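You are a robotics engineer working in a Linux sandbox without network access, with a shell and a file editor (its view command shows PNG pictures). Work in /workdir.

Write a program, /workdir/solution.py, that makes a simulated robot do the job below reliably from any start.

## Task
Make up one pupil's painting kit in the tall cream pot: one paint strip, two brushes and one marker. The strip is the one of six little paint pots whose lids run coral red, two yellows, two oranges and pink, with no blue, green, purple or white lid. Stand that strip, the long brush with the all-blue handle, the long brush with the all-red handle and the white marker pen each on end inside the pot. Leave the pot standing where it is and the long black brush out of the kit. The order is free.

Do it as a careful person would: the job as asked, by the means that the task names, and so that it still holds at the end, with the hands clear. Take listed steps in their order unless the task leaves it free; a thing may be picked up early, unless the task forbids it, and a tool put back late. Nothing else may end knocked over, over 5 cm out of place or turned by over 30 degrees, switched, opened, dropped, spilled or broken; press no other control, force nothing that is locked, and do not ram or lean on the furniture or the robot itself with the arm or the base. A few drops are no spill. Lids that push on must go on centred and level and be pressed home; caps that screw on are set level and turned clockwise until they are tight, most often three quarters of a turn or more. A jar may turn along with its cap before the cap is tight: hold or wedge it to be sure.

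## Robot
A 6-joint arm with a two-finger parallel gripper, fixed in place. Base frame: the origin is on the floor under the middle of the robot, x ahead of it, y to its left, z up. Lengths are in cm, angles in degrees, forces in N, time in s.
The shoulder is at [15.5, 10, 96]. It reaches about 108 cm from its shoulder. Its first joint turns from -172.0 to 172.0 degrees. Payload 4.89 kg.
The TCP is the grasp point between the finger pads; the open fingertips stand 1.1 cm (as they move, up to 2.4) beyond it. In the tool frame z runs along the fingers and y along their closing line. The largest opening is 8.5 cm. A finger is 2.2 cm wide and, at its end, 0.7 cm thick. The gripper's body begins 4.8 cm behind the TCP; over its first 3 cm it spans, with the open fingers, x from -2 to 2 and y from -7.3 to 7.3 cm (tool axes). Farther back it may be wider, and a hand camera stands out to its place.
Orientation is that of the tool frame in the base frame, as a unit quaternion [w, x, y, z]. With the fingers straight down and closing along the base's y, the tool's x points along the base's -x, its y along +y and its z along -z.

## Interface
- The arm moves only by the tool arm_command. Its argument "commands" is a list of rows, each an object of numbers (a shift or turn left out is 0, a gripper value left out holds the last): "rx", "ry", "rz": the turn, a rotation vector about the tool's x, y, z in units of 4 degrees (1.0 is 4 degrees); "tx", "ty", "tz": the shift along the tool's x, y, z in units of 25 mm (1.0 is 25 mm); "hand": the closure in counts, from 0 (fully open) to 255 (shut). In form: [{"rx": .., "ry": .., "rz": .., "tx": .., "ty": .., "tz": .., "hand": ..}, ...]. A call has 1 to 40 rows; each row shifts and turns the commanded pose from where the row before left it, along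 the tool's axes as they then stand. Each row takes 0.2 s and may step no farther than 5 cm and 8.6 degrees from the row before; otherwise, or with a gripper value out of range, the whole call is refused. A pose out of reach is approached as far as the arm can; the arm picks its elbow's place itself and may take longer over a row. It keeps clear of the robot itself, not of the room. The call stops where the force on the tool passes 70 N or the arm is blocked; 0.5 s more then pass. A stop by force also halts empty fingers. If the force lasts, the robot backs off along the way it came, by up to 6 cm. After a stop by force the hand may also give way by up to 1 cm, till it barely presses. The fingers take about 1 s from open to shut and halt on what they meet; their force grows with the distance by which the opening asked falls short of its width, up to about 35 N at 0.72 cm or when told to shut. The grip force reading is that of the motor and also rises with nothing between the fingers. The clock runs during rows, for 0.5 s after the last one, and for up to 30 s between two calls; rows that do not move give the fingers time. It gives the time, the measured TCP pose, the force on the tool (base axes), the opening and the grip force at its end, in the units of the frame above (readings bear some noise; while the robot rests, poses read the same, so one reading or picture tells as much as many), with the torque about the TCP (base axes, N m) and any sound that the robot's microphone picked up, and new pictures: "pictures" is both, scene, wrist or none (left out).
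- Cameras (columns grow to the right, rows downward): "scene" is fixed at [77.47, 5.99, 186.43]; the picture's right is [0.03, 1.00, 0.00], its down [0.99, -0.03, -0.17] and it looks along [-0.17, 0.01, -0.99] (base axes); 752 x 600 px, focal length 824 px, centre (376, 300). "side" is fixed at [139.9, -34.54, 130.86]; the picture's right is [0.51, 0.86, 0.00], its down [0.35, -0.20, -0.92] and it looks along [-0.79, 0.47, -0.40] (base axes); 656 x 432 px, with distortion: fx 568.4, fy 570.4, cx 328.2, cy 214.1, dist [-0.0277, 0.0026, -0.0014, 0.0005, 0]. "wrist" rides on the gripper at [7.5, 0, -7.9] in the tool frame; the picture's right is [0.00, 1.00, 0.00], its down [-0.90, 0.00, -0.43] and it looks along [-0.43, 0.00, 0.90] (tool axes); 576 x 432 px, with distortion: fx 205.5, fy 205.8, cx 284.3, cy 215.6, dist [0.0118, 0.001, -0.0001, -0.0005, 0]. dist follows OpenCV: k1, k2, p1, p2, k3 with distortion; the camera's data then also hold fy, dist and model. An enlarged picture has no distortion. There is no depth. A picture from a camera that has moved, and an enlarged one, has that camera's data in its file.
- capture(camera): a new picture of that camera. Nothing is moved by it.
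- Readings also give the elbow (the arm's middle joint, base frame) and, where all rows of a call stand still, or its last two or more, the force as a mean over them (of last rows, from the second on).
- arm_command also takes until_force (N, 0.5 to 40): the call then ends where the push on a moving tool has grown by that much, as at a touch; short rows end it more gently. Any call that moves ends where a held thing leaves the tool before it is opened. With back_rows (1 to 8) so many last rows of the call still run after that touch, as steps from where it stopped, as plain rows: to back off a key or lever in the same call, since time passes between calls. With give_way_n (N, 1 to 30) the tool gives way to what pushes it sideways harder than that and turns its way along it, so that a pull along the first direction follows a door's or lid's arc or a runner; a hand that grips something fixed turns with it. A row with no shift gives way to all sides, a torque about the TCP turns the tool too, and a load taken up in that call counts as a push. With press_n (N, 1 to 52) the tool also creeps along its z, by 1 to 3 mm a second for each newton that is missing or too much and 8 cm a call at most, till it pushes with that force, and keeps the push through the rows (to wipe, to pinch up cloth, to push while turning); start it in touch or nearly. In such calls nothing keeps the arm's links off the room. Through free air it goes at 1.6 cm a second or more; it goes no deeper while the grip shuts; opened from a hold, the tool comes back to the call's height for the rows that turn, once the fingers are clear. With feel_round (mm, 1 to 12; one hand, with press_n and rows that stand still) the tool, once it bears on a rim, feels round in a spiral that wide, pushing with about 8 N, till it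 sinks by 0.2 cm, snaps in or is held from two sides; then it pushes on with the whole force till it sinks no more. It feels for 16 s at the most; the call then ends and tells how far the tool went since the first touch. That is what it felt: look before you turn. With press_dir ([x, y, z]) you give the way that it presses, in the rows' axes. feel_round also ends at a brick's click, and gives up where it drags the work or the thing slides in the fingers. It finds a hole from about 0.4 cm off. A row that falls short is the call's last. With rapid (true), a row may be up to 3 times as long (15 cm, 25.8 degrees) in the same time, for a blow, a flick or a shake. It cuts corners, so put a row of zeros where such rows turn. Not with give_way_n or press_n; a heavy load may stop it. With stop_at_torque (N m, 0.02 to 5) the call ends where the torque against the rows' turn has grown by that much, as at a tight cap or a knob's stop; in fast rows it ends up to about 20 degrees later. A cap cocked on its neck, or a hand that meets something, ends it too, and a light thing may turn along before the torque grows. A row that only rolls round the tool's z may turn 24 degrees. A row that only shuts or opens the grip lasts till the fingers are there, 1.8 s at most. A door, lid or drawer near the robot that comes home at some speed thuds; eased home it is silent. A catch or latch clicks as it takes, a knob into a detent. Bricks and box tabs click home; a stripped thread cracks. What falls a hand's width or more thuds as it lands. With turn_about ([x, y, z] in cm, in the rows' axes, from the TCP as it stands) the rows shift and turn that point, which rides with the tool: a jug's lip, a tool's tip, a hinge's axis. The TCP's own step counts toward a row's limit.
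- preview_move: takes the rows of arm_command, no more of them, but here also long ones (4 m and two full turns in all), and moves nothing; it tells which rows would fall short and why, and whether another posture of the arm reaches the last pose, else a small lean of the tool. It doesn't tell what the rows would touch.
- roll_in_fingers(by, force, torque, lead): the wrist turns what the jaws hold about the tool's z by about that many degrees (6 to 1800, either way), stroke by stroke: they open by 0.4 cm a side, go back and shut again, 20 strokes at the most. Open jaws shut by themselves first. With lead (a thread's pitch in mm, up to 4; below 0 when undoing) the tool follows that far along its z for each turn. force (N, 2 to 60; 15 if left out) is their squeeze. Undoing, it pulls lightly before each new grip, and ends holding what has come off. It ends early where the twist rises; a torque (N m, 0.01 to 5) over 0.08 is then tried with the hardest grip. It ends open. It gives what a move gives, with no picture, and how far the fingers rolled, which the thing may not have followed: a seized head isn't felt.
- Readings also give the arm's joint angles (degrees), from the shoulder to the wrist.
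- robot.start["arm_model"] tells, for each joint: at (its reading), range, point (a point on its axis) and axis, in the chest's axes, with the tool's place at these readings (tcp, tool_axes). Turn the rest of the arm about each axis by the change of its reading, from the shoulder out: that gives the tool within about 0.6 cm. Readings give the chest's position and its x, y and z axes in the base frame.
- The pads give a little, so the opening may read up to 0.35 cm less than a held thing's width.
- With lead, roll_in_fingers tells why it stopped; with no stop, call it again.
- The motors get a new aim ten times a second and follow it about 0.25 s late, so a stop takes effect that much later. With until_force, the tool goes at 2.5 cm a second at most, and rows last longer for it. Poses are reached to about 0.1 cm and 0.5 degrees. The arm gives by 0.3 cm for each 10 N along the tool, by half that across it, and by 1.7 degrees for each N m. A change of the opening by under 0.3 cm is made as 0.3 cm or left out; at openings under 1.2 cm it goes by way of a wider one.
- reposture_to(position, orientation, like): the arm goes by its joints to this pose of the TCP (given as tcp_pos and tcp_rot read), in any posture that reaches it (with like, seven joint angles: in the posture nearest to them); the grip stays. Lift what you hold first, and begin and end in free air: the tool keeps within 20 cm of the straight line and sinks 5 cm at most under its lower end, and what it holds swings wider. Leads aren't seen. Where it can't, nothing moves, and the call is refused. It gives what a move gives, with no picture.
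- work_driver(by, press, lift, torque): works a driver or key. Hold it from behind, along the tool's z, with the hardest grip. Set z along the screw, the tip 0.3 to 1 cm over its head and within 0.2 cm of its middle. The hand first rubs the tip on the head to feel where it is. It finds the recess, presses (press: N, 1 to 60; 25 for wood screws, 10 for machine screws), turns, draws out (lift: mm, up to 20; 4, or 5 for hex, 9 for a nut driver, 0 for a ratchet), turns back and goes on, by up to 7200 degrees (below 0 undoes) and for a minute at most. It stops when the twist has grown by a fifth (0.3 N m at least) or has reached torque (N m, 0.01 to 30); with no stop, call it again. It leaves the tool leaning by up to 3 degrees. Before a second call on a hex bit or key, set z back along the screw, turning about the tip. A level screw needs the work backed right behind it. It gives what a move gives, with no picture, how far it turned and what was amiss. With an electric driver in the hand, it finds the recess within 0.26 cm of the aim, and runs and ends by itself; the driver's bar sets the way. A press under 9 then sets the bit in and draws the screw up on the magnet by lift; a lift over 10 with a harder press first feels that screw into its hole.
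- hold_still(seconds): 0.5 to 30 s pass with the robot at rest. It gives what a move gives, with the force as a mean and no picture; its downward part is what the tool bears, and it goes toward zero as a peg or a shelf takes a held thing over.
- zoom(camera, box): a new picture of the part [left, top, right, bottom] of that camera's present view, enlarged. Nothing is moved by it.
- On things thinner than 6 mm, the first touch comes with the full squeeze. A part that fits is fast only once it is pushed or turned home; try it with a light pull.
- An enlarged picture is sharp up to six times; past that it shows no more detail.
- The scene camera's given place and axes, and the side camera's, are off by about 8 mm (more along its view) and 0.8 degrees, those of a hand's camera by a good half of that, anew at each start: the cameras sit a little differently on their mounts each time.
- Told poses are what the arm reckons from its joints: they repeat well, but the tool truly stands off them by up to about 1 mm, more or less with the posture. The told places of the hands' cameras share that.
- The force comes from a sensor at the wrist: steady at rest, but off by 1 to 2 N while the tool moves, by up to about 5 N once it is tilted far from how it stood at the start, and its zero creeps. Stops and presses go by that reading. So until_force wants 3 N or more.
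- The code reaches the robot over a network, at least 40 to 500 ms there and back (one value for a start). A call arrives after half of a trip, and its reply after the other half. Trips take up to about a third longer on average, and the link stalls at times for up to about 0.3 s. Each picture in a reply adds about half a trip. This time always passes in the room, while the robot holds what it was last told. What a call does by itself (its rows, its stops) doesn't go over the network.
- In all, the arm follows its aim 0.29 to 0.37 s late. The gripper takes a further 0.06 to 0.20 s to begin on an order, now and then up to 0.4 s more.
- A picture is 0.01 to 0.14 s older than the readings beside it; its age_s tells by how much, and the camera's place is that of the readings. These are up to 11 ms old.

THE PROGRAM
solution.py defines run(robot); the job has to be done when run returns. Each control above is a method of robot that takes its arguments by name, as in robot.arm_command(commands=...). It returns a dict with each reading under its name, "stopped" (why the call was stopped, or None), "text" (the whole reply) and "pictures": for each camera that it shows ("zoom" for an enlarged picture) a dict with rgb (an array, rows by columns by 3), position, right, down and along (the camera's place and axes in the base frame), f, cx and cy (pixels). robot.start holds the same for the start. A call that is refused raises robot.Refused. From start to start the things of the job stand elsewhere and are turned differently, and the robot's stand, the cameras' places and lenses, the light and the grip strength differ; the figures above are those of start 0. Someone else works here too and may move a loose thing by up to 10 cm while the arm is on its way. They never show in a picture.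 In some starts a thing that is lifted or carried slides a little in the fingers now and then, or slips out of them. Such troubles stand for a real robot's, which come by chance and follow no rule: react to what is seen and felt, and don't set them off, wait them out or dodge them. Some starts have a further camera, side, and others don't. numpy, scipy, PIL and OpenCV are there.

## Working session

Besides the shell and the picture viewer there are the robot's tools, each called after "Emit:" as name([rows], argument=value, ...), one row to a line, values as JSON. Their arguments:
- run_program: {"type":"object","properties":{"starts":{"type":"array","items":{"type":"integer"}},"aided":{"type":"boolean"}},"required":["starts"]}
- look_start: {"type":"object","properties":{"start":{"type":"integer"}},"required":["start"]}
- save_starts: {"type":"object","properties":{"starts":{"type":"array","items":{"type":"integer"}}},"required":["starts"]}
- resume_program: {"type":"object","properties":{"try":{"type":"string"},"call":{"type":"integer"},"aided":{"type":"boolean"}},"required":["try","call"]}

Start 0 reads:
clock: 0.0
tcp_pos: [48.66, -21.84, 108.77]
tcp_rot: [-0.001, 0.0, 1.0, 0.0]
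ft_force: [0.0, 0.0, 0.0]
torque: [0.0, 0.0, 0.0]
width: 8.52
grasp_force: 0.1
joint angles: [-43.3, -3.8, 0.0, 101.7, 97.9, 90.1, -43.3]
elbow: [4.49, 2.39, 138.41]
chest position: [0.0, -0.01, 95.99]
chest axes: [[1.0, 0.0002, 0.0], [-0.0002, 1.0, 0.0], [0.0, 0.0, 1.0]]
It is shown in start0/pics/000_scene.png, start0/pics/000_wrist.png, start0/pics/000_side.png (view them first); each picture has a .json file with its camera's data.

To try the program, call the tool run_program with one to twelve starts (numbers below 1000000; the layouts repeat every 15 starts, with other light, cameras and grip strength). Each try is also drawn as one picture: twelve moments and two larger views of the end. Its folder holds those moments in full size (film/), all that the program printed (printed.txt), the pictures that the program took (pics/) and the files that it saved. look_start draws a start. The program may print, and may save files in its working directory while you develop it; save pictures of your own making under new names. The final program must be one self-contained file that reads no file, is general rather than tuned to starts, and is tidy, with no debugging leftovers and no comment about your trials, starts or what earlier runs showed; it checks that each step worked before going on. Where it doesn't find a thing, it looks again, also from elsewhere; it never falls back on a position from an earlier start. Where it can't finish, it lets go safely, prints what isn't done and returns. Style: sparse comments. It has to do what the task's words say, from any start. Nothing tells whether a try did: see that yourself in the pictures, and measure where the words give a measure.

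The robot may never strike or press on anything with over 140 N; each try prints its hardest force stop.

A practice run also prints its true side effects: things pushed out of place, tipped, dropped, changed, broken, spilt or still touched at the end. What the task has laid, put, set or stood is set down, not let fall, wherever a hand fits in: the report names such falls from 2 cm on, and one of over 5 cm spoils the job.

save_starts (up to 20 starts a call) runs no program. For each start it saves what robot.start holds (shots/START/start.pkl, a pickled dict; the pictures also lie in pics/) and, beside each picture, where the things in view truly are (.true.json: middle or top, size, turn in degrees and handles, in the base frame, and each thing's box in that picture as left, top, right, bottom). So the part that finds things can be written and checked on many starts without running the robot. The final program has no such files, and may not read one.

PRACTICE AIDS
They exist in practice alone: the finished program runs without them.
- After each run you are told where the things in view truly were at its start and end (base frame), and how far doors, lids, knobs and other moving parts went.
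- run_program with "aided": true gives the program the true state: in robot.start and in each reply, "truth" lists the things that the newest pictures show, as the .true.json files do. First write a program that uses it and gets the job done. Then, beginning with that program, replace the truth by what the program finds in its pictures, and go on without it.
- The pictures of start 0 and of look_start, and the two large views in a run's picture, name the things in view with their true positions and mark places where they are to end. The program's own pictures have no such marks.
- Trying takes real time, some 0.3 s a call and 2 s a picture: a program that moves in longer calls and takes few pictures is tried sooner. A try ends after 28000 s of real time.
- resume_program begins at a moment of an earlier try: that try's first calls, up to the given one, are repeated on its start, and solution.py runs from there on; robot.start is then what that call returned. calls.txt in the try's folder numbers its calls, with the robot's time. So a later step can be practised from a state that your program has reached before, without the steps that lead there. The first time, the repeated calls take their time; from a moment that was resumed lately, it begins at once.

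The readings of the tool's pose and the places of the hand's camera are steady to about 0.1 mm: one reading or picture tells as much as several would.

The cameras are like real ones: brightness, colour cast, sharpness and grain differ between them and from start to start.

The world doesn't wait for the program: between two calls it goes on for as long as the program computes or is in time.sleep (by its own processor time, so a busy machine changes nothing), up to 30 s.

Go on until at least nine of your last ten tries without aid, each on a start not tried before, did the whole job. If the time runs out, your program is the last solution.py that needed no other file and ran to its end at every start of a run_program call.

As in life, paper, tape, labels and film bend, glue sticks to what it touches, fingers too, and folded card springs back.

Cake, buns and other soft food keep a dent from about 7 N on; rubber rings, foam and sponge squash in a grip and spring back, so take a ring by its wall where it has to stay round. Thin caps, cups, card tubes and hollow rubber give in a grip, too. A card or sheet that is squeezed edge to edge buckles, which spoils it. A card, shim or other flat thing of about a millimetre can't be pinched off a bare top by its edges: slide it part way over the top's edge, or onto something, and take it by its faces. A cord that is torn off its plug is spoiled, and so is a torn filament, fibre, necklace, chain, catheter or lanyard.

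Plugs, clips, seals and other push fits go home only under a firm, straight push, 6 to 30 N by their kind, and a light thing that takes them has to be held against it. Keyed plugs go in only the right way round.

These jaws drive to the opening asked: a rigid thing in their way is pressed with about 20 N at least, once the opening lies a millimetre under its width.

```bash
cd /workdir; ls -laR . | head -50; cat start0/pics/*.json; nproc; free -g; python3 -c "import sys; print(sys.version)"; pip list 2>/dev/null
```

```text
.:
total 16
drwxr-xr-x  4 agent agent 4096 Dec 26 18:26 .
drwxr-xr-x 22 root  root  4096 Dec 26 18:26 ..
drwxr-xr-x  2 agent agent 4096 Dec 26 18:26 pics
drwxr-xr-x  3 agent agent 4096 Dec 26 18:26 start0

./pics:
total 8
drwxr-xr-x 2 agent agent 4096 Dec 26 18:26 .
drwxr-xr-x 4 agent agent 4096 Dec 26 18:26 ..

./start0:
total 12
drwxr-xr-x 3 agent agent 4096 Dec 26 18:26 .
drwxr-xr-x 4 agent agent 4096 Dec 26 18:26 ..
drwxr-xr-x 2 agent agent 4096 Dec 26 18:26 pics

./start0/pics:
total 1600
drwxr-xr-x 2 agent agent   4096 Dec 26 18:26 .
drwxr-xr-x 3 agent agent   4096 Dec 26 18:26 ..
-rw-r--r-- 1 agent agent    194 Jan  1  1970 000_scene.json
-rw-r--r-- 1 agent agent 834216 Jan  1  1970 000_scene.png
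-rw-r--r-- 1 agent agent    274 Jan  1  1970 000_side.json
-rw-r--r-- 1 agent agent 389626 Jan  1  1970 000_side.png
-rw-r--r-- 1 agent agent    266 Jan  1  1970 000_wrist.json
-rw-r--r-- 1 agent agent 386070 Jan  1  1970 000_wrist.png
{"position": [77.47, 5.99, 186.43], "right": [0.0336, 0.9994, 0.0], "down": [0.9852, -0.0331, -0.1682], "along": [-0.1681, 0.0056, -0.9857], "f": 823.5, "cx": 376.0, "cy": 300.0, "age_s": 0.035}{"position": [139.9, -34.54, 130.86], "right": [0.5083, 0.8612, 0.0], "down": [0.3473, -0.205, -0.9151], "along": [-0.7881, 0.4651, -0.4032], "f": 568.4, "cx": 328.2, "cy": 214.1, "fy": 570.4, "dist": [-0.0277, 0.0026, -0.0014, 0.0005, 0], "model": "radial", "age_s": 0.014}{"position": [41.04, -21.77, 116.61], "right": [0.0, 1.0, -0.001], "down": [0.9033, 0.0004, 0.429], "along": [0.429, -0.001, -0.9033], "f": 205.5, "cx": 284.3, "cy": 215.6, "fy": 205.8, "dist": [0.0118, 0.001, -0.0001, -0.0005, 0], "model": "radial", "age_s": 0.028}2
               total        used        free      shared  buff/cache   available
Mem:               3           0           3           0           0           3
Swap:              0           0           0
3.13.15 (main, Aug  5 2026, 12:25:43) [GCC 15.3.0]
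```

View /workdir/start0/pics/000_scene.png

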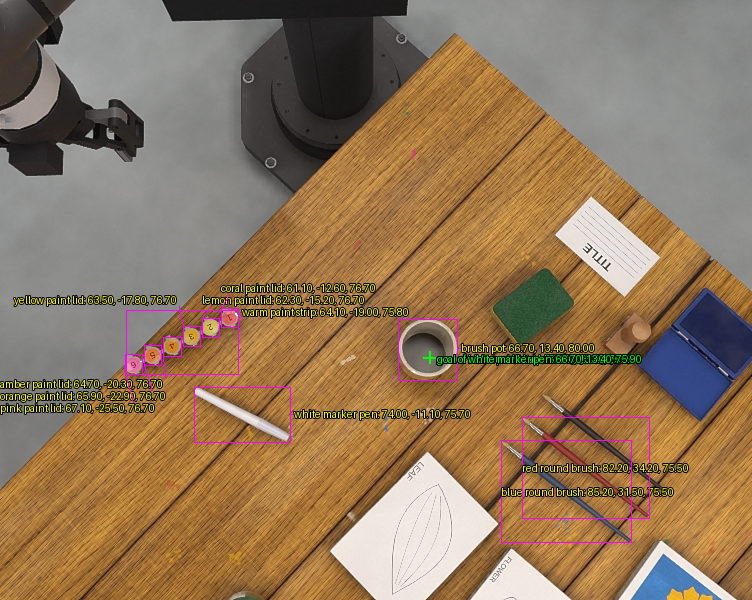

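View /workdir/start0/pics/000_wrist.png

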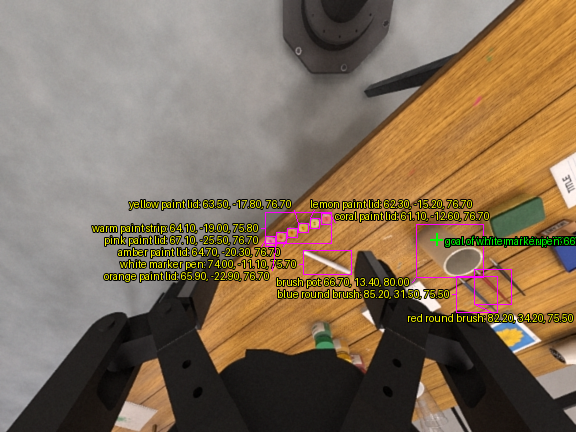

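View /workdir/start0/pics/000_side.png

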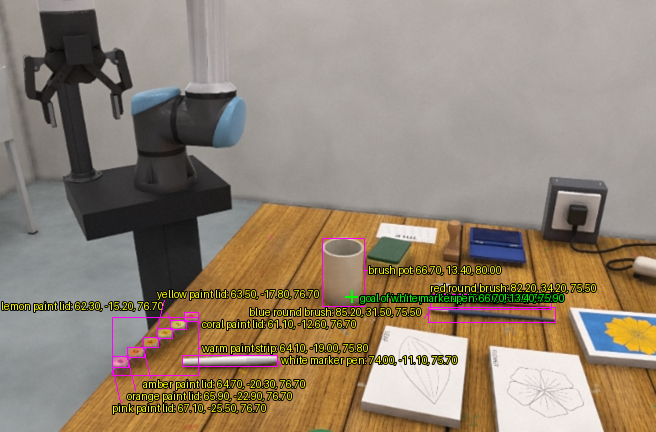

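Emit:
save_starts(starts=[0,1,2,3,4,5,6,7,8,9,10,11,12,13,14,15,16,17,18,19])

```text
shots/0: start.pkl, pics/000_scene.true.json, pics/000_wrist.true.json, pics/000_side.true.json
shots/1: start.pkl, pics/000_scene.true.json, pics/000_wrist.true.json, pics/000_side.true.json
shots/2: start.pkl, pics/000_scene.true.json, pics/000_wrist.true.json, pics/000_side.true.json
shots/3: start.pkl, pics/000_scene.true.json, pics/000_wrist.true.json, pics/000_side.true.json
shots/4: start.pkl, pics/000_scene.true.json, pics/000_wrist.true.json, pics/000_side.true.json
shots/5: start.pkl, pics/000_scene.true.json, pics/000_wrist.true.json, pics/000_side.true.json
shots/6: start.pkl, pics/000_scene.true.json, pics/000_wrist.true.json, pics/000_side.true.json
shots/7: start.pkl, pics/000_scene.true.json, pics/000_wrist.true.json, pics/000_side.true.json
shots/8: start.pkl, pics/000_scene.true.json, pics/000_wrist.true.json, pics/000_side.true.json
shots/9: start.pkl, pics/000_scene.true.json, pics/000_wrist.true.json, pics/000_side.true.json
shots/10: start.pkl, pics/000_scene.true.json, pics/000_wrist.true.json, pics/000_side.true.json
shots/11: start.pkl, pics/000_scene.true.json, pics/000_wrist.true.json, pics/000_side.true.json
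shots/12: start.pkl, pics/000_scene.true.json, pics/000_wrist.true.json, pics/000_side.true.json
shots/13: start.pkl, pics/000_scene.true.json, pics/000_wrist.true.json, pics/000_side.true.json
shots/14: start.pkl, pics/000_scene.true.json, pics/000_wrist.true.json, pics/000_side.true.json
shots/15: start.pkl, pics/000_scene.true.json, pics/000_wrist.true.json, pics/000_side.true.json
shots/16: start.pkl, pics/000_scene.true.json, pics/000_wrist.true.json, pics/000_side.true.json
shots/17: start.pkl, pics/000_scene.true.json, pics/000_wrist.true.json, pics/000_side.true.json
shots/18: start.pkl, pics/000_scene.true.json, pics/000_wrist.true.json, pics/000_side.true.json
shots/19: start.pkl, pics/000_scene.true.json, pics/000_wrist.true.json, pics/000_side.true.json
```

```bash
cd /workdir; ls -R shots/0; cat shots/0/pics/000_scene.true.json; echo; python3 -c "
import pickle, numpy as np, scipy, cv2, PIL
print(np.__version__, scipy.__version__, cv2.__version__, PIL.__version__)
s=pickle.load(open('shots/0/start.pkl','rb'))
for k,v in s.items():
    if k=='pictures':
        for c,p in v.items(): print(c,{a:(b if a!='rgb' else b.shape) for a,b in p.items()})
    else: print(k,v)
"; python3 -c "import matplotlib; print(matplotlib.__version__)"; python3 -c "import skimage"; python3 -c "import mujoco"; python3 -c "import sklearn"
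```

```text
shots/0:
pics
start.pkl

shots/0/pics:
000_scene.json
000_scene.png
000_scene.true.json
000_side.json
000_side.png
000_side.true.json
000_wrist.json
000_wrist.png
000_wrist.true.json
{"time_s": 0.0, "things": [{"name": "warm paint strip", "centre": [64.1, -19.0, 75.8], "size": [16.3, 2.0, 1.6], "yaw": -65.0, "tilt": 0, "foot_top_z": [75.0, 76.6], "box": [126, 310, 238, 374]}, {"name": "brush pot", "centre": [66.7, 13.4, 80.0], "size": [7.2, 7.0, 10.0], "yaw": 99.0, "tilt": 0, "foot_top_z": [75.0, 85.0], "box": [398, 319, 457, 380]}, {"name": "blue round brush", "centre": [85.2, 31.5, 75.5], "size": [21.1, 1.0, 1.0], "yaw": -130.0, "tilt": 1, "foot_top_z": [74.8, 76.1], "box": [501, 440, 631, 542]}, {"name": "red round brush", "centre": [82.2, 34.2, 75.5], "size": [20.7, 1.0, 1.0], "yaw": -130.0, "tilt": 1, "foot_top_z": [74.8, 76.1], "box": [522, 417, 649, 518]}, {"name": "white marker pen", "centre": [74.0, -11.1, 75.7], "size": [14.0, 1.5, 1.5], "yaw": -118.0, "tilt": 0, "foot_top_z": [75.0, 76.5], "box": [194, 387, 290, 442]}, {"name": "lemon paint lid", "centre": [62.3, -15.2, 76.7], "handles": [[61.1, -15.7, 76.7]], "moves": "turns", "axis": [-0.42, 0.91, 0.0], "pivot": [63.4, -14.7, 76.6], "now": -0.0, "shut_open": [0.0, 150.0], "box": [202, 318, 219, 337]}, {"name": "yellow paint lid", "centre": [63.5, -17.8, 76.7], "handles": [[62.3, -18.3, 76.7]], "moves": "turns", "axis": [-0.42, 0.91, 0.0], "pivot": [64.6, -17.2, 76.6], "now": -0.0, "shut_open": [0.0, 150.0], "box": [183, 326, 200, 346]}, {"name": "coral paint lid", "centre": [61.1, -12.6, 76.7], "handles": [[59.9, -13.2, 76.7]], "moves": "turns", "axis": [-0.42, 0.91, 0.0], "pivot": [62.2, -12.1, 76.6], "now": -0.0, "shut_open": [0.0, 150.0], "box": [221, 308, 238, 327]}, {"name": "amber paint lid",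 "centre": [64.7, -20.3, 76.7], "handles": [[63.5, -20.9, 76.7]], "moves": "turns", "axis": [-0.42, 0.91, 0.0], "pivot": [65.8, -19.8, 76.6], "now": -0.0, "shut_open": [0.0, 150.0], "box": [163, 337, 181, 356]}, {"name": "orange paint lid", "centre": [65.9, -22.9, 76.7], "handles": [[64.7, -23.4, 76.7]], "moves": "turns", "axis": [-0.42, 0.91, 0.0], "pivot": [67.0, -22.4, 76.6], "now": -0.0, "shut_open": [0.0, 150.0], "box": [144, 345, 161, 365]}, {"name": "pink paint lid", "centre": [67.1, -25.5, 76.7], "handles": [[65.9, -26.0, 76.7]], "moves": "turns", "axis": [-0.42, 0.91, 0.0], "pivot": [68.2, -24.9, 76.6], "now": -0.0, "shut_open": [0.0, 150.0], "box": [125, 354, 142, 374]}]}
2.3.5 1.16.1 4.12.0 12.3.0
stopped None
text clock: 0.0
tcp_pos: [48.66, -21.84, 108.77]
tcp_rot: [-0.001, 0.0, 1.0, 0.0]
ft_force: [0.0, 0.0, 0.0]
torque: [0.0, 0.0, 0.0]
width: 8.52
grasp_force: 0.1
joint angles: [-43.3, -3.8, 0.0, 101.7, 97.9, 90.1, -43.3]
elbow: [4.49, 2.39, 138.41]
chest position: [0.0, -0.01, 95.99]
chest axes: [[1.0, 0.0002, 0.0], [-0.0002, 1.0, 0.0], [0.0, 0.0, 1.0]]
clock 0.0
tcp_pos [48.66, -21.84, 108.77]
tcp_rot [-0.001, 0.0, 1.0, 0.0]
ft_force [0.0, 0.0, 0.0]
torque [0.0, 0.0, 0.0]
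width 8.52
grasp_force 0.1
joint angles [-43.3, -3.8, 0.0, 101.7, 97.9, 90.1, -43.3]
elbow [4.49, 2.39, 138.41]
chest position [0.0, -0.01, 95.99]
chest axes [[1.0, 0.0002, 0.0], [-0.0002, 1.0, 0.0], [0.0, 0.0, 1.0]]
scene {'position': array([ 77.47,   5.99, 186.43]), 'right': array([0.0336, 0.9994, 0.    ]), 'down': array([ 0.9852, -0.0331, -0.1682]), 'along': array([-0.1681,  0.0056, -0.9857]), 'f': 823.5, 'cx': 376.0, 'cy': 300.0, 'age_s': 0.035, 'rgb': (600, 752, 3)}
wrist {'position': array([ 41.04, -21.77, 116.61]), 'right': array([ 0.   ,  1.   , -0.001]), 'down': array([9.033e-01, 4.000e-04, 4.290e-01]), 'along': array([ 0.429 , -0.001 , -0.9033]), 'f': 205.5, 'cx': 284.3, 'cy': 215.6, 'fy': 205.8, 'dist': array([ 0.0118,  0.001 , -0.0001, -0.0005,  0.    ]), 'model': 'radial', 'age_s': 0.028, 'rgb': (432, 576, 3)}
side {'position': array([139.9 , -34.54, 130.86]), 'right': array([0.5083, 0.8612, 0.    ]), 'down': array([ 0.3473, -0.205 , -0.9151]), 'along': array([-0.7881,  0.4651, -0.4032]), 'f': 568.4, 'cx': 328.2, 'cy': 214.1, 'fy': 570.4, 'dist': array([-0.0277,  0.0026, -0.0014,  0.0005,  0.    ]), 'model': 'radial', 'age_s': 0.014, 'rgb': (432, 656, 3)}
arm_model {'at': [-43.34, -3.76, 0.0, 101.74, 97.94, 90.06, -43.32], 'range': [[-170.0, 170.0], [-95.0, 112.0], [0.0, 0.0], [2.0, 164.0], [-66.0, 273.0], [-170.0, 170.0], [-175.0, 175.0]], 'point': [[6.0, 0.0, 0.0], [15.47, 10.04, 0.0], [15.47, 10.04, 0.0], [4.45, 2.42, 42.41], [32.69, -24.22, 36.97], [41.41, -14.98, 36.97], [48.67, -21.85, 26.96]], 'axis': [[0.0, 0.0, 1.0], [0.6863, 0.7273, 0.0], [0.0, 0.0, 0.0], [0.6863, 0.7273, 0.0], [-0.6863, -0.7273, 0.0], [-0.7273, 0.6863, 0.0006], [-0.0011, -0.0003, -1.0]], 'slides': [False, False, False, False, False, False, False], 'tcp': [48.65, -21.85, 12.76], 'tool_axes':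 [[-1.0, 0.0002, 0.0011], [0.0002, 1.0, -0.0003], [-0.0011, -0.0003, -1.0]]}Traceback (most recent call last):
  File "<string>", line 1, in <module>
    import matplotlib; print(matplotlib.__version__)
    ^^^^^^^^^^^^^^^^^
ModuleNotFoundError: No module named 'matplotlib'
Traceback (most recent call last):
  File "<string>", line 1, in <module>
    import skimage
ModuleNotFoundError: No module named 'skimage'
Traceback (most recent call last):
  File "<string>", line 1, in <module>
    import sklearn
ModuleNotFoundError: No module named 'sklearn'
```

```bash
cd /workdir; mkdir -p v; python3 -c "
import pickle, numpy as np, cv2
ims=[]
for i in range(20):
    s=pickle.load(open(f'shots/{i}/start.pkl','rb'))
    p=s['pictures']
    print(i,list(p), s['tcp_pos'], s['tcp_rot'], p['scene']['position'], p['scene']['f'], p['scene']['rgb'].shape, s['chest position'], s['joint angles'])
    im=cv2.resize(p['scene']['rgb'],(752,600))[:,:,::-1].copy()
    cv2.putText(im,str(i),(10,40),0,1.2,(0,255,0),2)
    ims.append(im)
for k in range(5):
    a=ims[4*k:4*k+4]
    cv2.imwrite(f'v/m{k}.png',np.vstack([np.hstack(a[:2]),np.hstack(a[2:])]))
"
```

```text
0 ['scene', 'wrist', 'side'] [48.66, -21.84, 108.77] [-0.001, 0.0, 1.0, 0.0] [ 77.47   5.99 186.43] 823.5 (600, 752, 3) [0.0, -0.01, 95.99] [-43.3, -3.8, 0.0, 101.7, 97.9, 90.1, -43.3]
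1 ['scene', 'wrist', 'side'] [60.49, -0.24, 109.98] [0.0, -0.001, 1.0, 0.0] [ 86.87 -22.21 184.28] 574.2 (600, 752, 3) [0.0, -0.02, 96.01] [-14.5, 5.2, 0.0, 90.9, 96.0, 90.0, -14.5]
2 ['scene', 'wrist', 'side'] [52.26, -28.94, 114.56] [0.0, 0.001, 1.0, 0.0] [ 71.85 -10.67 190.03] 542.6 (600, 752, 3) [0.01, 0.0, 95.99] [-46.3, 5.0, 0.0, 84.4, 89.3, 90.0, -46.2]
3 ['scene', 'wrist', 'side'] [52.75, -26.39, 112.51] [-0.001, 0.0, 1.0, 0.0] [ 72.59   9.4  183.6 ] 651.1 (600, 752, 3) [0.01, -0.0, 96.0] [-43.9, 3.9, 0.0, 88.6, 92.4, 90.1, -43.9]
4 ['scene', 'wrist', 'side'] [60.91, -20.62, 110.5] [0.001, -0.001, 1.0, -0.001] [ 52.81 -76.57 193.72] 612.5 (600, 752, 3) [0.01, 0.01, 95.99] [-33.7, 10.8, 0.0, 83.7, 94.6, 90.1, -33.9]
5 ['scene', 'wrist', 'side'] [43.27, -15.92, 107.82] [0.0, 0.0, 1.0, 0.0] [ 66.14 -12.37 190.56] 524.0 (600, 752, 3) [0.03, -0.02, 96.0] [-42.4, -14.5, 0.0, 112.0, 97.5, 90.0, -42.4]
6 ['scene', 'wrist', 'side'] [46.02, -39.2, 108.88] [-0.001, -0.001, 1.0, 0.001] [ 64.3   19.07 190.18] 552.9 (600, 752, 3) [0.0, 0.0, 96.0] [-58.3, 7.5, 0.0, 89.9, 97.3, 90.0, -58.3]
7 ['scene', 'wrist', 'side'] [62.28, 16.08, 106.33] [-0.001, 0.0, 1.0, 0.0] [100.58  12.98 176.62] 753.4 (600, 752, 3) [-0.01, 0.02, 96.01] [2.7, 11.5, 0.0, 88.9, 100.4, 90.0, 2.8]
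8 ['scene', 'wrist', 'side'] [49.36, 26.3, 106.69] [0.0, 0.0, 1.0, 0.0] [ 65.72 -16.67 178.92] 824.2 (600, 752, 3) [0.0, -0.0, 96.0] [15.9, 0.6, 0.0, 100.6, 101.2, 90.0, 15.9]
9 ['scene', 'wrist', 'side'] [58.07, 26.5, 108.35] [0.0, -0.001, 1.0, 0.0] [ 95.89   4.03 227.63] 824.2 (600, 752, 3) [-0.0, -0.0, 96.0] [13.7, 10.9, 0.0, 86.7, 97.6, 90.0, 13.6]
10 ['scene', 'wrist', 'side'] [43.78, -39.78, 114.81] [0.0, 0.0, 1.0, 0.0] [ 74.36 -19.81 191.97] 630.8 (600, 752, 3) [-0.0, 0.0, 95.98] [-60.6, 5.4, 0.0, 83.6, 89.0, 90.0, -60.7]
11 ['scene', 'wrist', 'side'] [48.69, 29.92, 114.18] [0.001, 0.0, 1.0, 0.0] [ 85.1  -20.53 186.86] 541.7 (600, 752, 3) [-0.01, -0.0, 96.0] [20.1, 1.6, 0.0, 88.6, 90.2, 90.0, 20.1]
12 ['scene', 'wrist', 'side'] [55.67, 19.9, 110.25] [0.0, 0.001, 1.0, 0.0] [103.62   8.04 185.24] 686.3 (600, 752, 3) [0.01, -0.02, 96.0] [7.4, 3.8, 0.0, 92.0, 95.8, 90.0, 7.5]
13 ['scene', 'wrist', 'side'] [42.22, 38.43, 107.27] [0.0, 0.0, 1.0, 0.0] [ 74.77  -5.73 191.79] 676.4 (600, 752, 3) [-0.01, -0.01, 96.0] [32.0, 3.4, 0.0, 96.8, 100.2, 90.0, 32.0]
14 ['scene', 'wrist', 'side'] [37.03, -29.07, 106.73] [0.0, -0.001, 1.0, 0.0] [ 90.55   2.21 190.39] 705.2 (600, 752, 3) [0.0, -0.01, 96.01] [-61.6, -11.2, 0.0, 111.2, 99.9, 89.9, -61.6]
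15 ['scene', 'wrist', 'side'] [58.12, 6.16, 111.7] [0.0, -0.001, 1.0, 0.0] [ 80.    31.55 182.66] 621.9 (600, 752, 3) [0.02, -0.01, 96.0] [-8.1, 2.2, 0.0, 91.5, 93.8, 90.0, -8.1]
16 ['scene', 'wrist', 'side'] [43.66, -31.4, 116.59] [0.0, 0.0, 1.0, 0.0] [ 87.98   8.77 190.75] 596.3 (600, 752, 3) [0.02, 0.01, 95.99] [-55.7, -2.6, 0.0, 89.2, 86.6, 90.0, -55.7]
17 ['scene', 'wrist', 'side'] [56.5, 4.25, 113.8] [0.0, 0.0, 1.0, 0.0] [ 90.05  24.01 185.25] 603.4 (600, 752, 3) [0.01, -0.0, 96.0] [-10.6, -0.4, 0.0, 91.2, 90.7, 90.0, -10.6]
18 ['scene', 'wrist', 'side'] [55.18, 9.7, 107.96] [0.0, 0.0, 1.0, 0.0] [ 89.22 -20.7  213.66] 824.2 (600, 752, 3) [-0.01, 0.01, 96.0] [-4.3, -0.5, 0.0, 99.8, 99.3, 90.0, -4.3]
19 ['scene', 'wrist', 'side'] [22.19, -43.06, 108.6] [0.0, 0.0, 1.0, -0.001] [ 52.33  -5.76 195.64] 596.4 (600, 752, 3) [0.02, -0.01, 95.99] [-86.3, -6.5, 0.0, 104.5, 98.1, 90.0, -86.3]
```

View /workdir/v/m0.png

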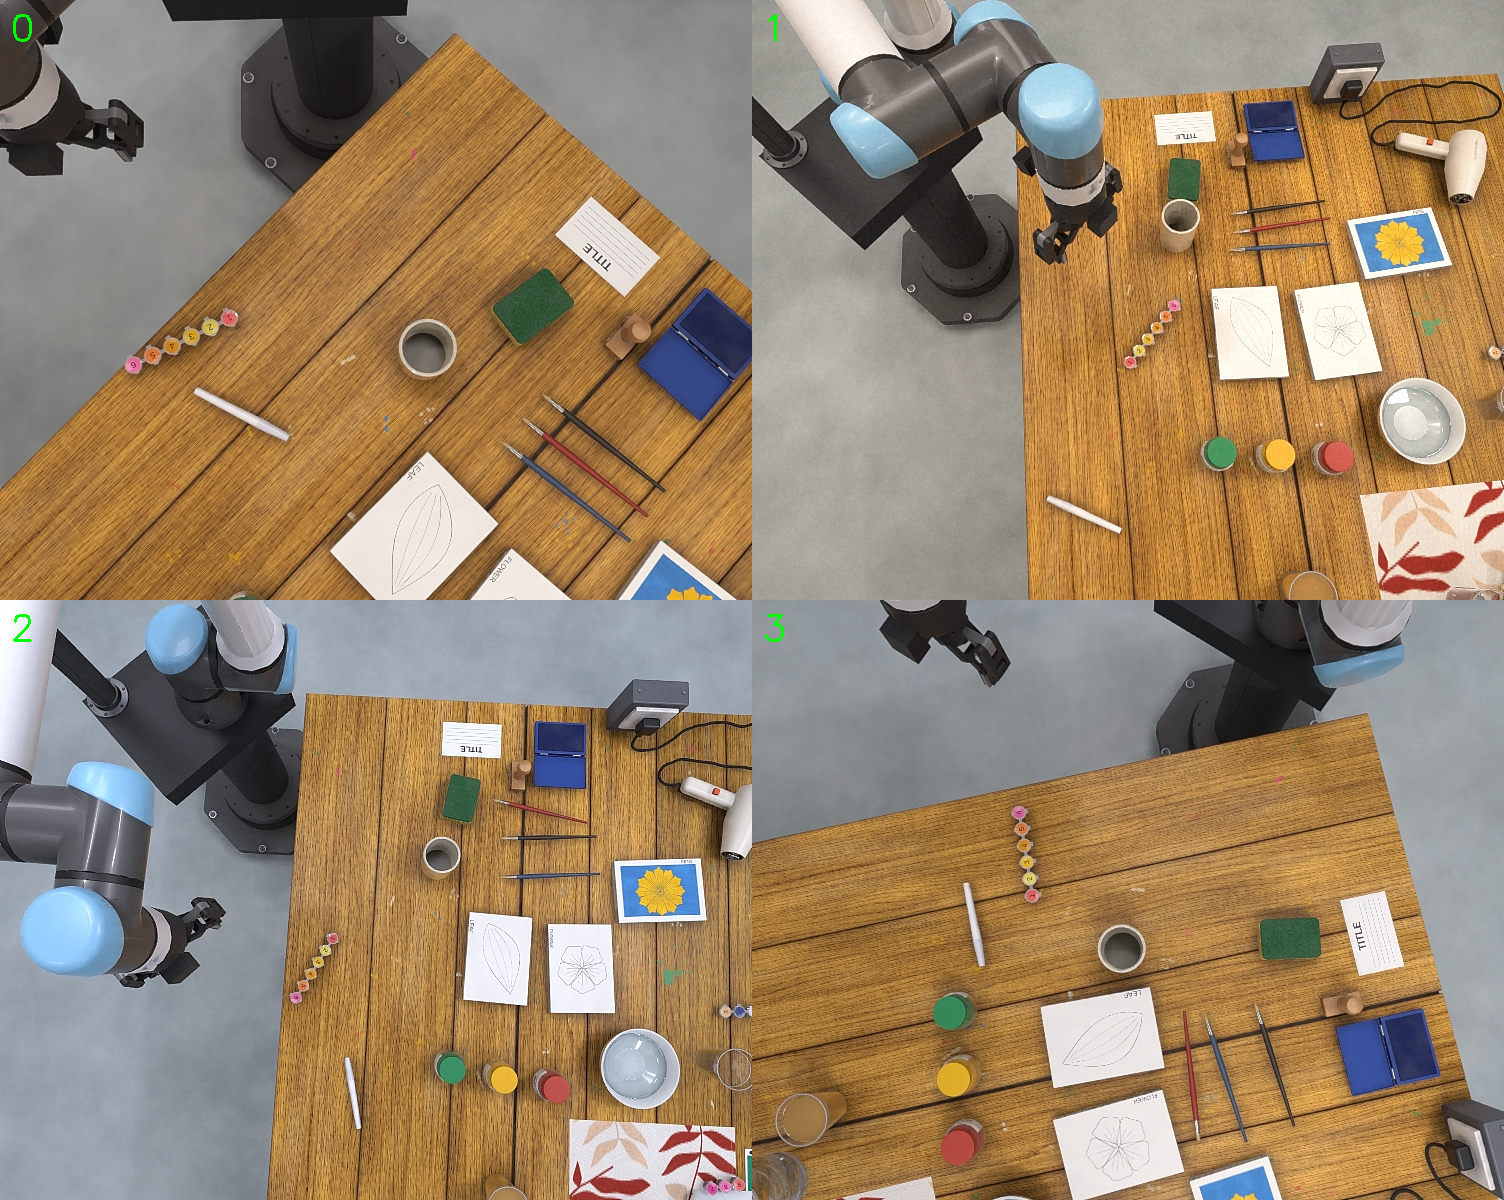

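View /workdir/v/m1.png

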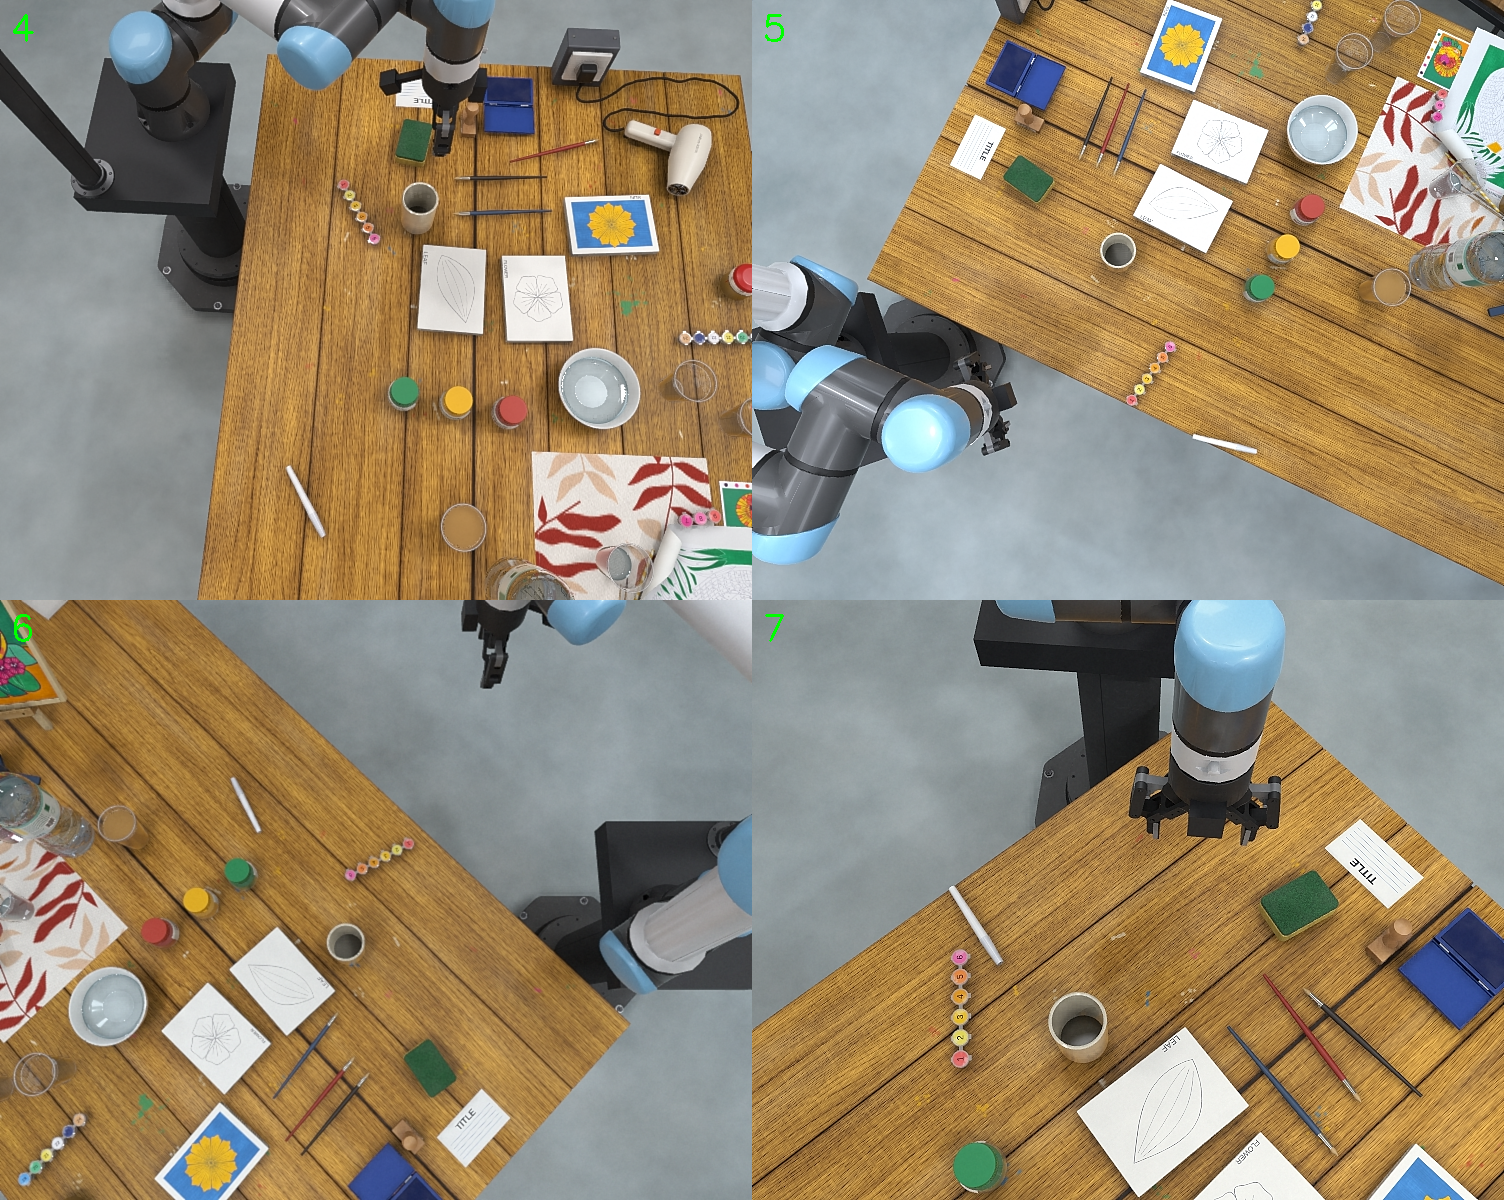

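View /workdir/v/m2.png

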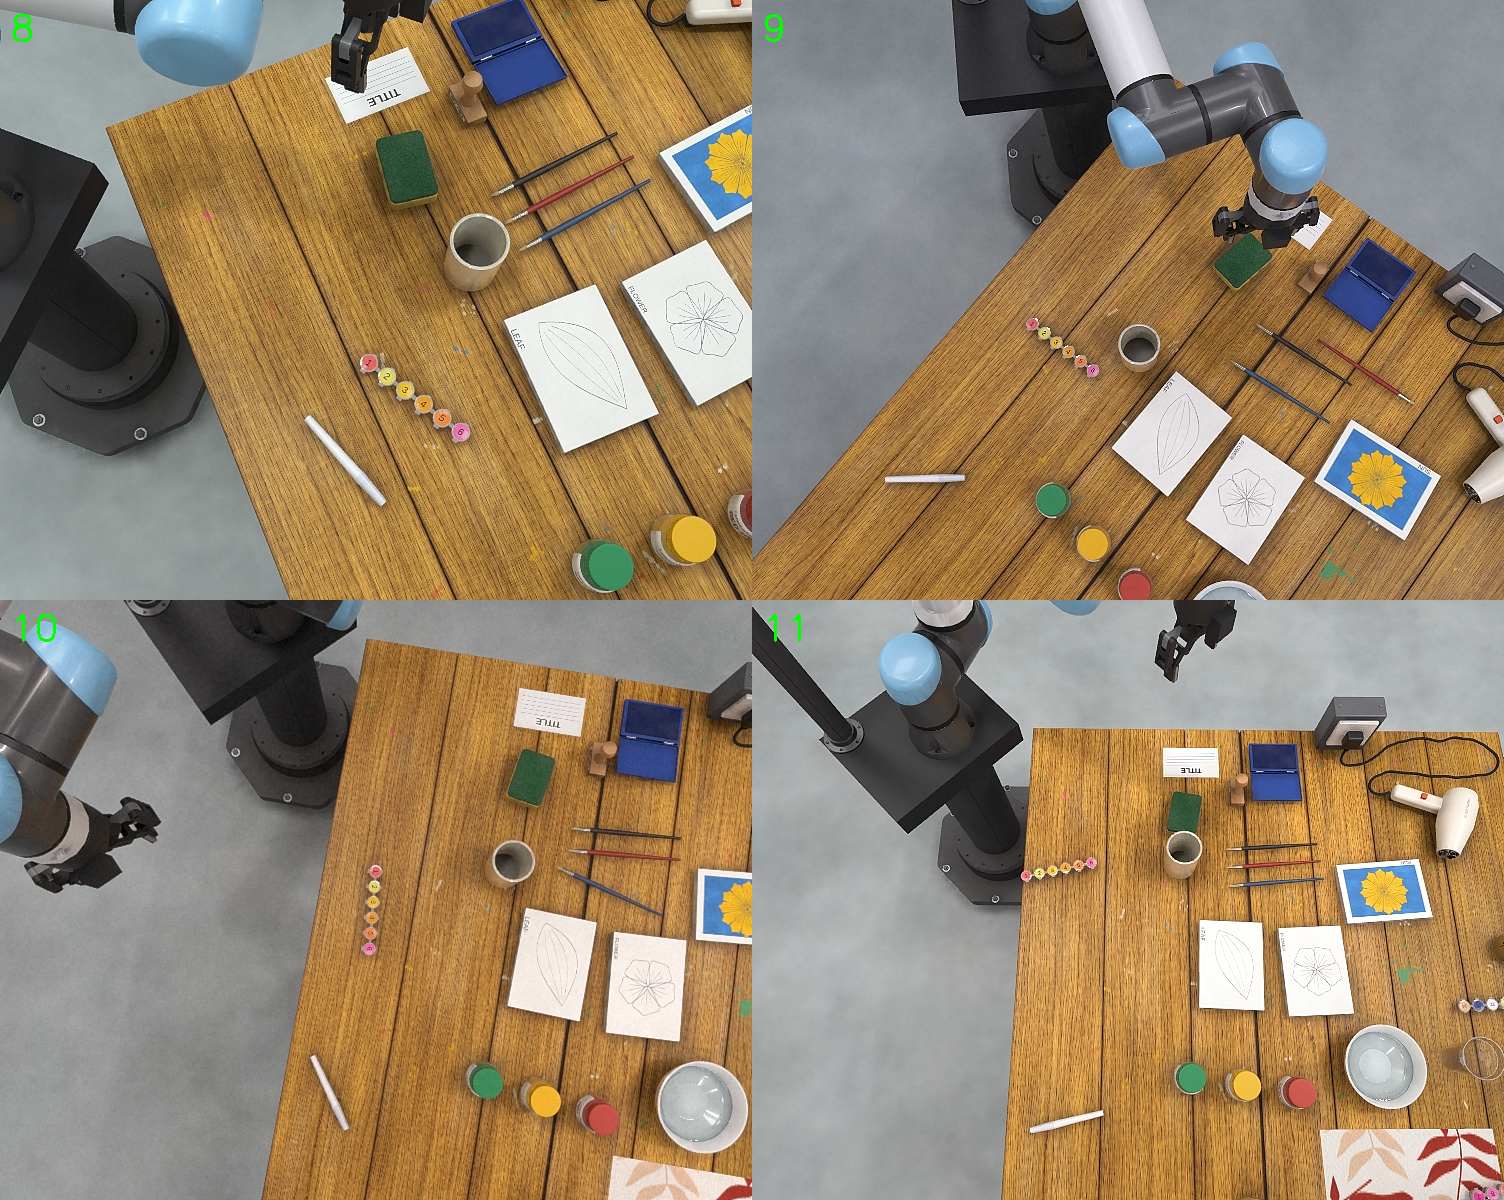

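View /workdir/v/m3.png

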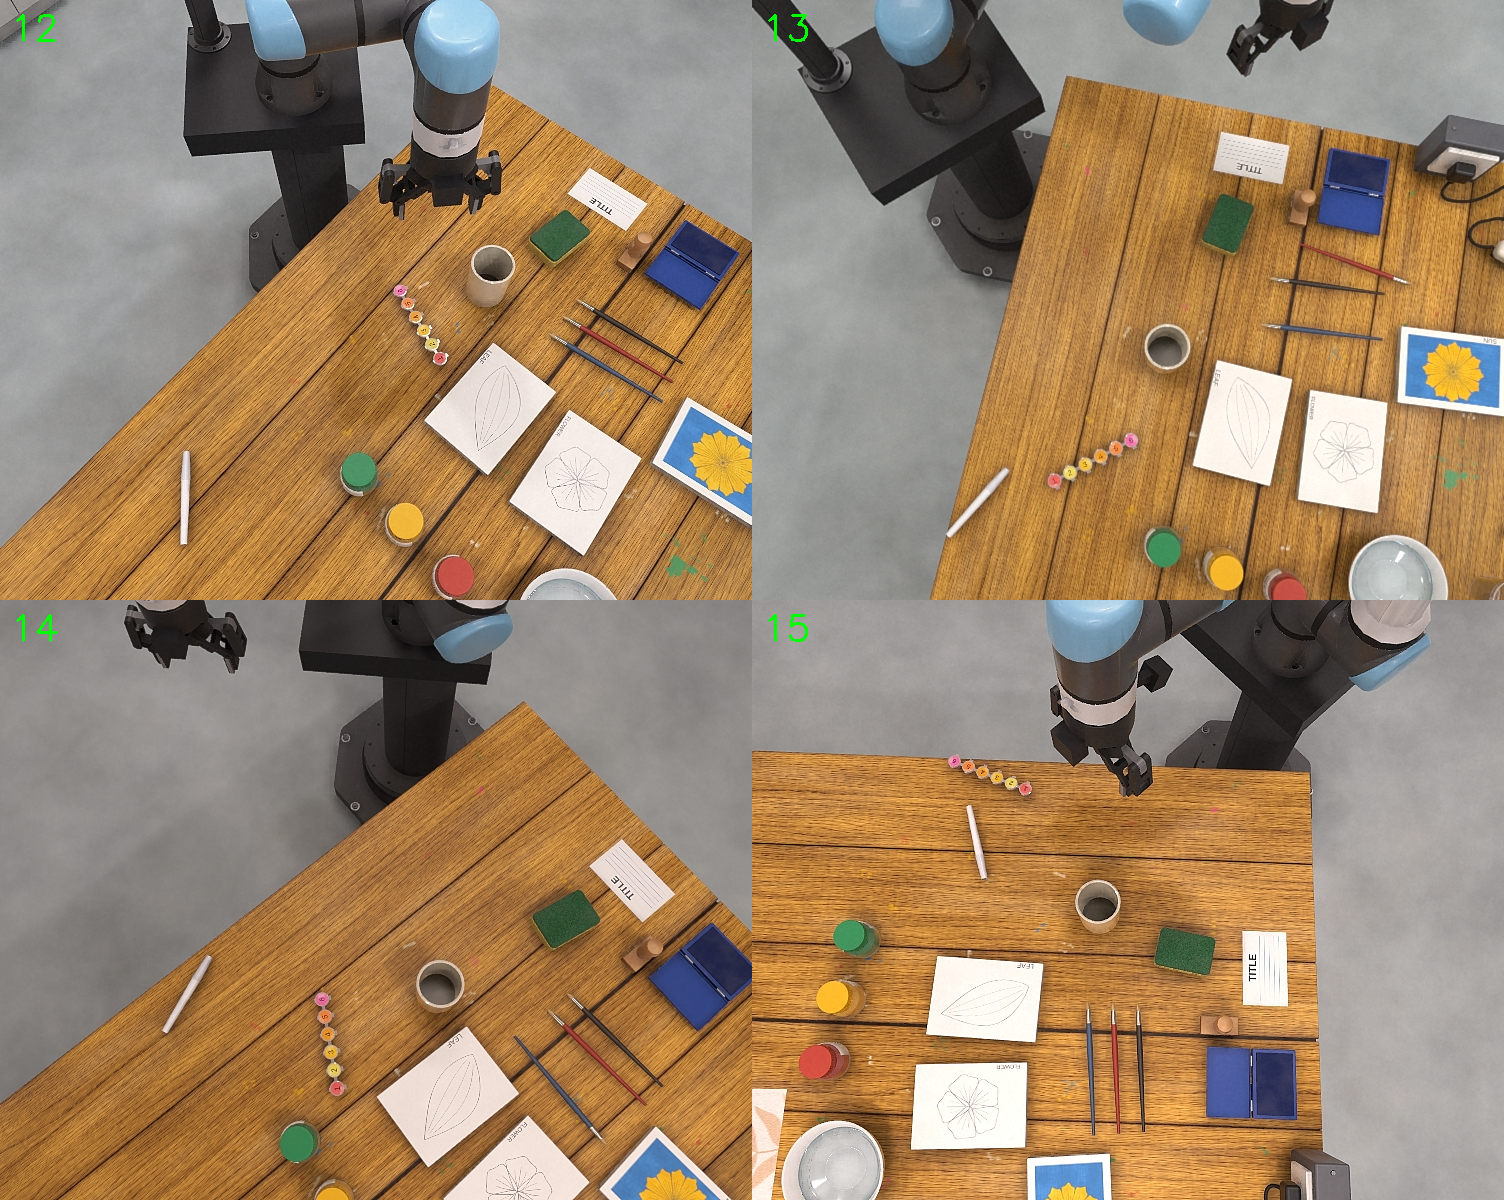

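```bash
cd /workdir; python3 -c "
import json
for i in range(20):
    T={}
    for c in ['scene','wrist','side']:
        for t in json.load(open(f'shots/{i}/pics/000_{c}.true.json'))['things']:
            if 'lid' not in t['name']: T.setdefault(t['name'],t)
    print(i)
    for n,t in sorted(T.items()): print('   ',n,t['centre'],t['size'],t['yaw'],t['tilt'],t['foot_top_z'])
"
```

```text
0
    blue round brush [85.2, 31.5, 75.5] [21.1, 1.0, 1.0] -130.0 1 [74.8, 76.1]
    brush pot [66.7, 13.4, 80.0] [7.2, 7.0, 10.0] 99.0 0 [75.0, 85.0]
    red round brush [82.2, 34.2, 75.5] [20.7, 1.0, 1.0] -130.0 1 [74.8, 76.1]
    warm paint strip [64.1, -19.0, 75.8] [16.3, 2.0, 1.6] -65.0 0 [75.0, 76.6]
    white marker pen [74.0, -11.1, 75.7] [14.0, 1.5, 1.5] -118.0 0 [75.0, 76.5]
1
    blue round brush [81.0, 33.5, 75.5] [21.1, 1.0, 1.0] -135.0 1 [74.8, 76.1]
    brush pot [63.6, 21.6, 80.0] [7.2, 7.0, 10.0] 96.0 0 [75.0, 85.0]
    red round brush [78.6, 37.8, 75.5] [20.7, 1.0, 1.0] -130.0 1 [74.8, 76.1]
    warm paint strip [73.0, 2.5, 75.8] [16.3, 2.0, 1.6] 93.0 0 [75.0, 76.6]
    white marker pen [84.6, -30.4, 75.7] [14.0, 1.5, 1.5] 17.0 0 [75.0, 76.5]
2
    blue round brush [81.7, 28.0, 75.5] [21.1, 1.0, 1.0] -130.0 1 [74.8, 76.1]
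    brush pot [64.0, 12.0, 80.0] [7.2, 7.0, 10.0] 101.0 0 [75.0, 85.0]
    red round brush [70.2, 36.0, 75.5] [20.7, 1.0, 1.0] -146.0 1 [74.8, 76.1]
    warm paint strip [63.4, -21.7, 75.8] [16.3, 2.0, 1.6] -73.0 0 [75.0, 76.6]
    white marker pen [87.3, -32.3, 75.7] [14.0, 1.5, 1.5] -31.0 0 [75.0, 76.5]
3
    blue round brush [78.1, 31.5, 75.5] [21.1, 1.0, 1.0] -130.0 1 [74.8, 76.1]
    brush pot [70.0, 6.5, 80.0] [7.2, 7.0, 10.0] 163.0 0 [75.0, 85.0]
    red round brush [80.9, 26.7, 75.5] [20.7, 1.0, 1.0] 39.0 1 [74.8, 76.1]
    warm paint strip [65.3, -15.6, 75.8] [16.3, 2.0, 1.6] -137.0 0 [75.0, 76.6]
    white marker pen [79.6, -16.4, 75.7] [14.0, 1.5, 1.5] -135.0 0 [75.0, 76.5]
4
    black round brush [77.1, -9.8, 75.5] [20.3, 1.0, 1.0] -175.0 1 [74.8, 76.1]
    blue round brush [77.5, -18.0, 75.5] [21.1, 1.0, 1.0] -175.0 1 [74.8, 76.1]
    brush pot [59.4, -20.6, 80.0] [7.2, 7.0, 10.0] 64.0 0 [75.0, 85.0]
    flower canvas block [84.0, -37.0, 75.8] [18.0, 13.0, 1.6] -87.0 0 [75.0, 76.6]
    leaf canvas block [67.0, -36.0, 75.8] [18.0, 13.0, 1.6] -92.0 0 [75.0, 76.6]
    red round brush [89.1, -2.5, 75.5] [20.7, 1.0, 1.0] 18.0 1 [74.8, 76.1]
    rubber stamp [70.0, 3.0, 78.9] [6.2, 3.0, 7.8] -90.0 0 [75.0, 82.8]Traceback (most recent call last):
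  File "<string>", line 9, in <module>
    for n,t in sorted(T.items()): print('   ',n,t['centre'],t['size'],t['yaw'],t['tilt'],t['foot_top_z'])
                                                            ~^^^^^^^^
KeyError: 'size'
```

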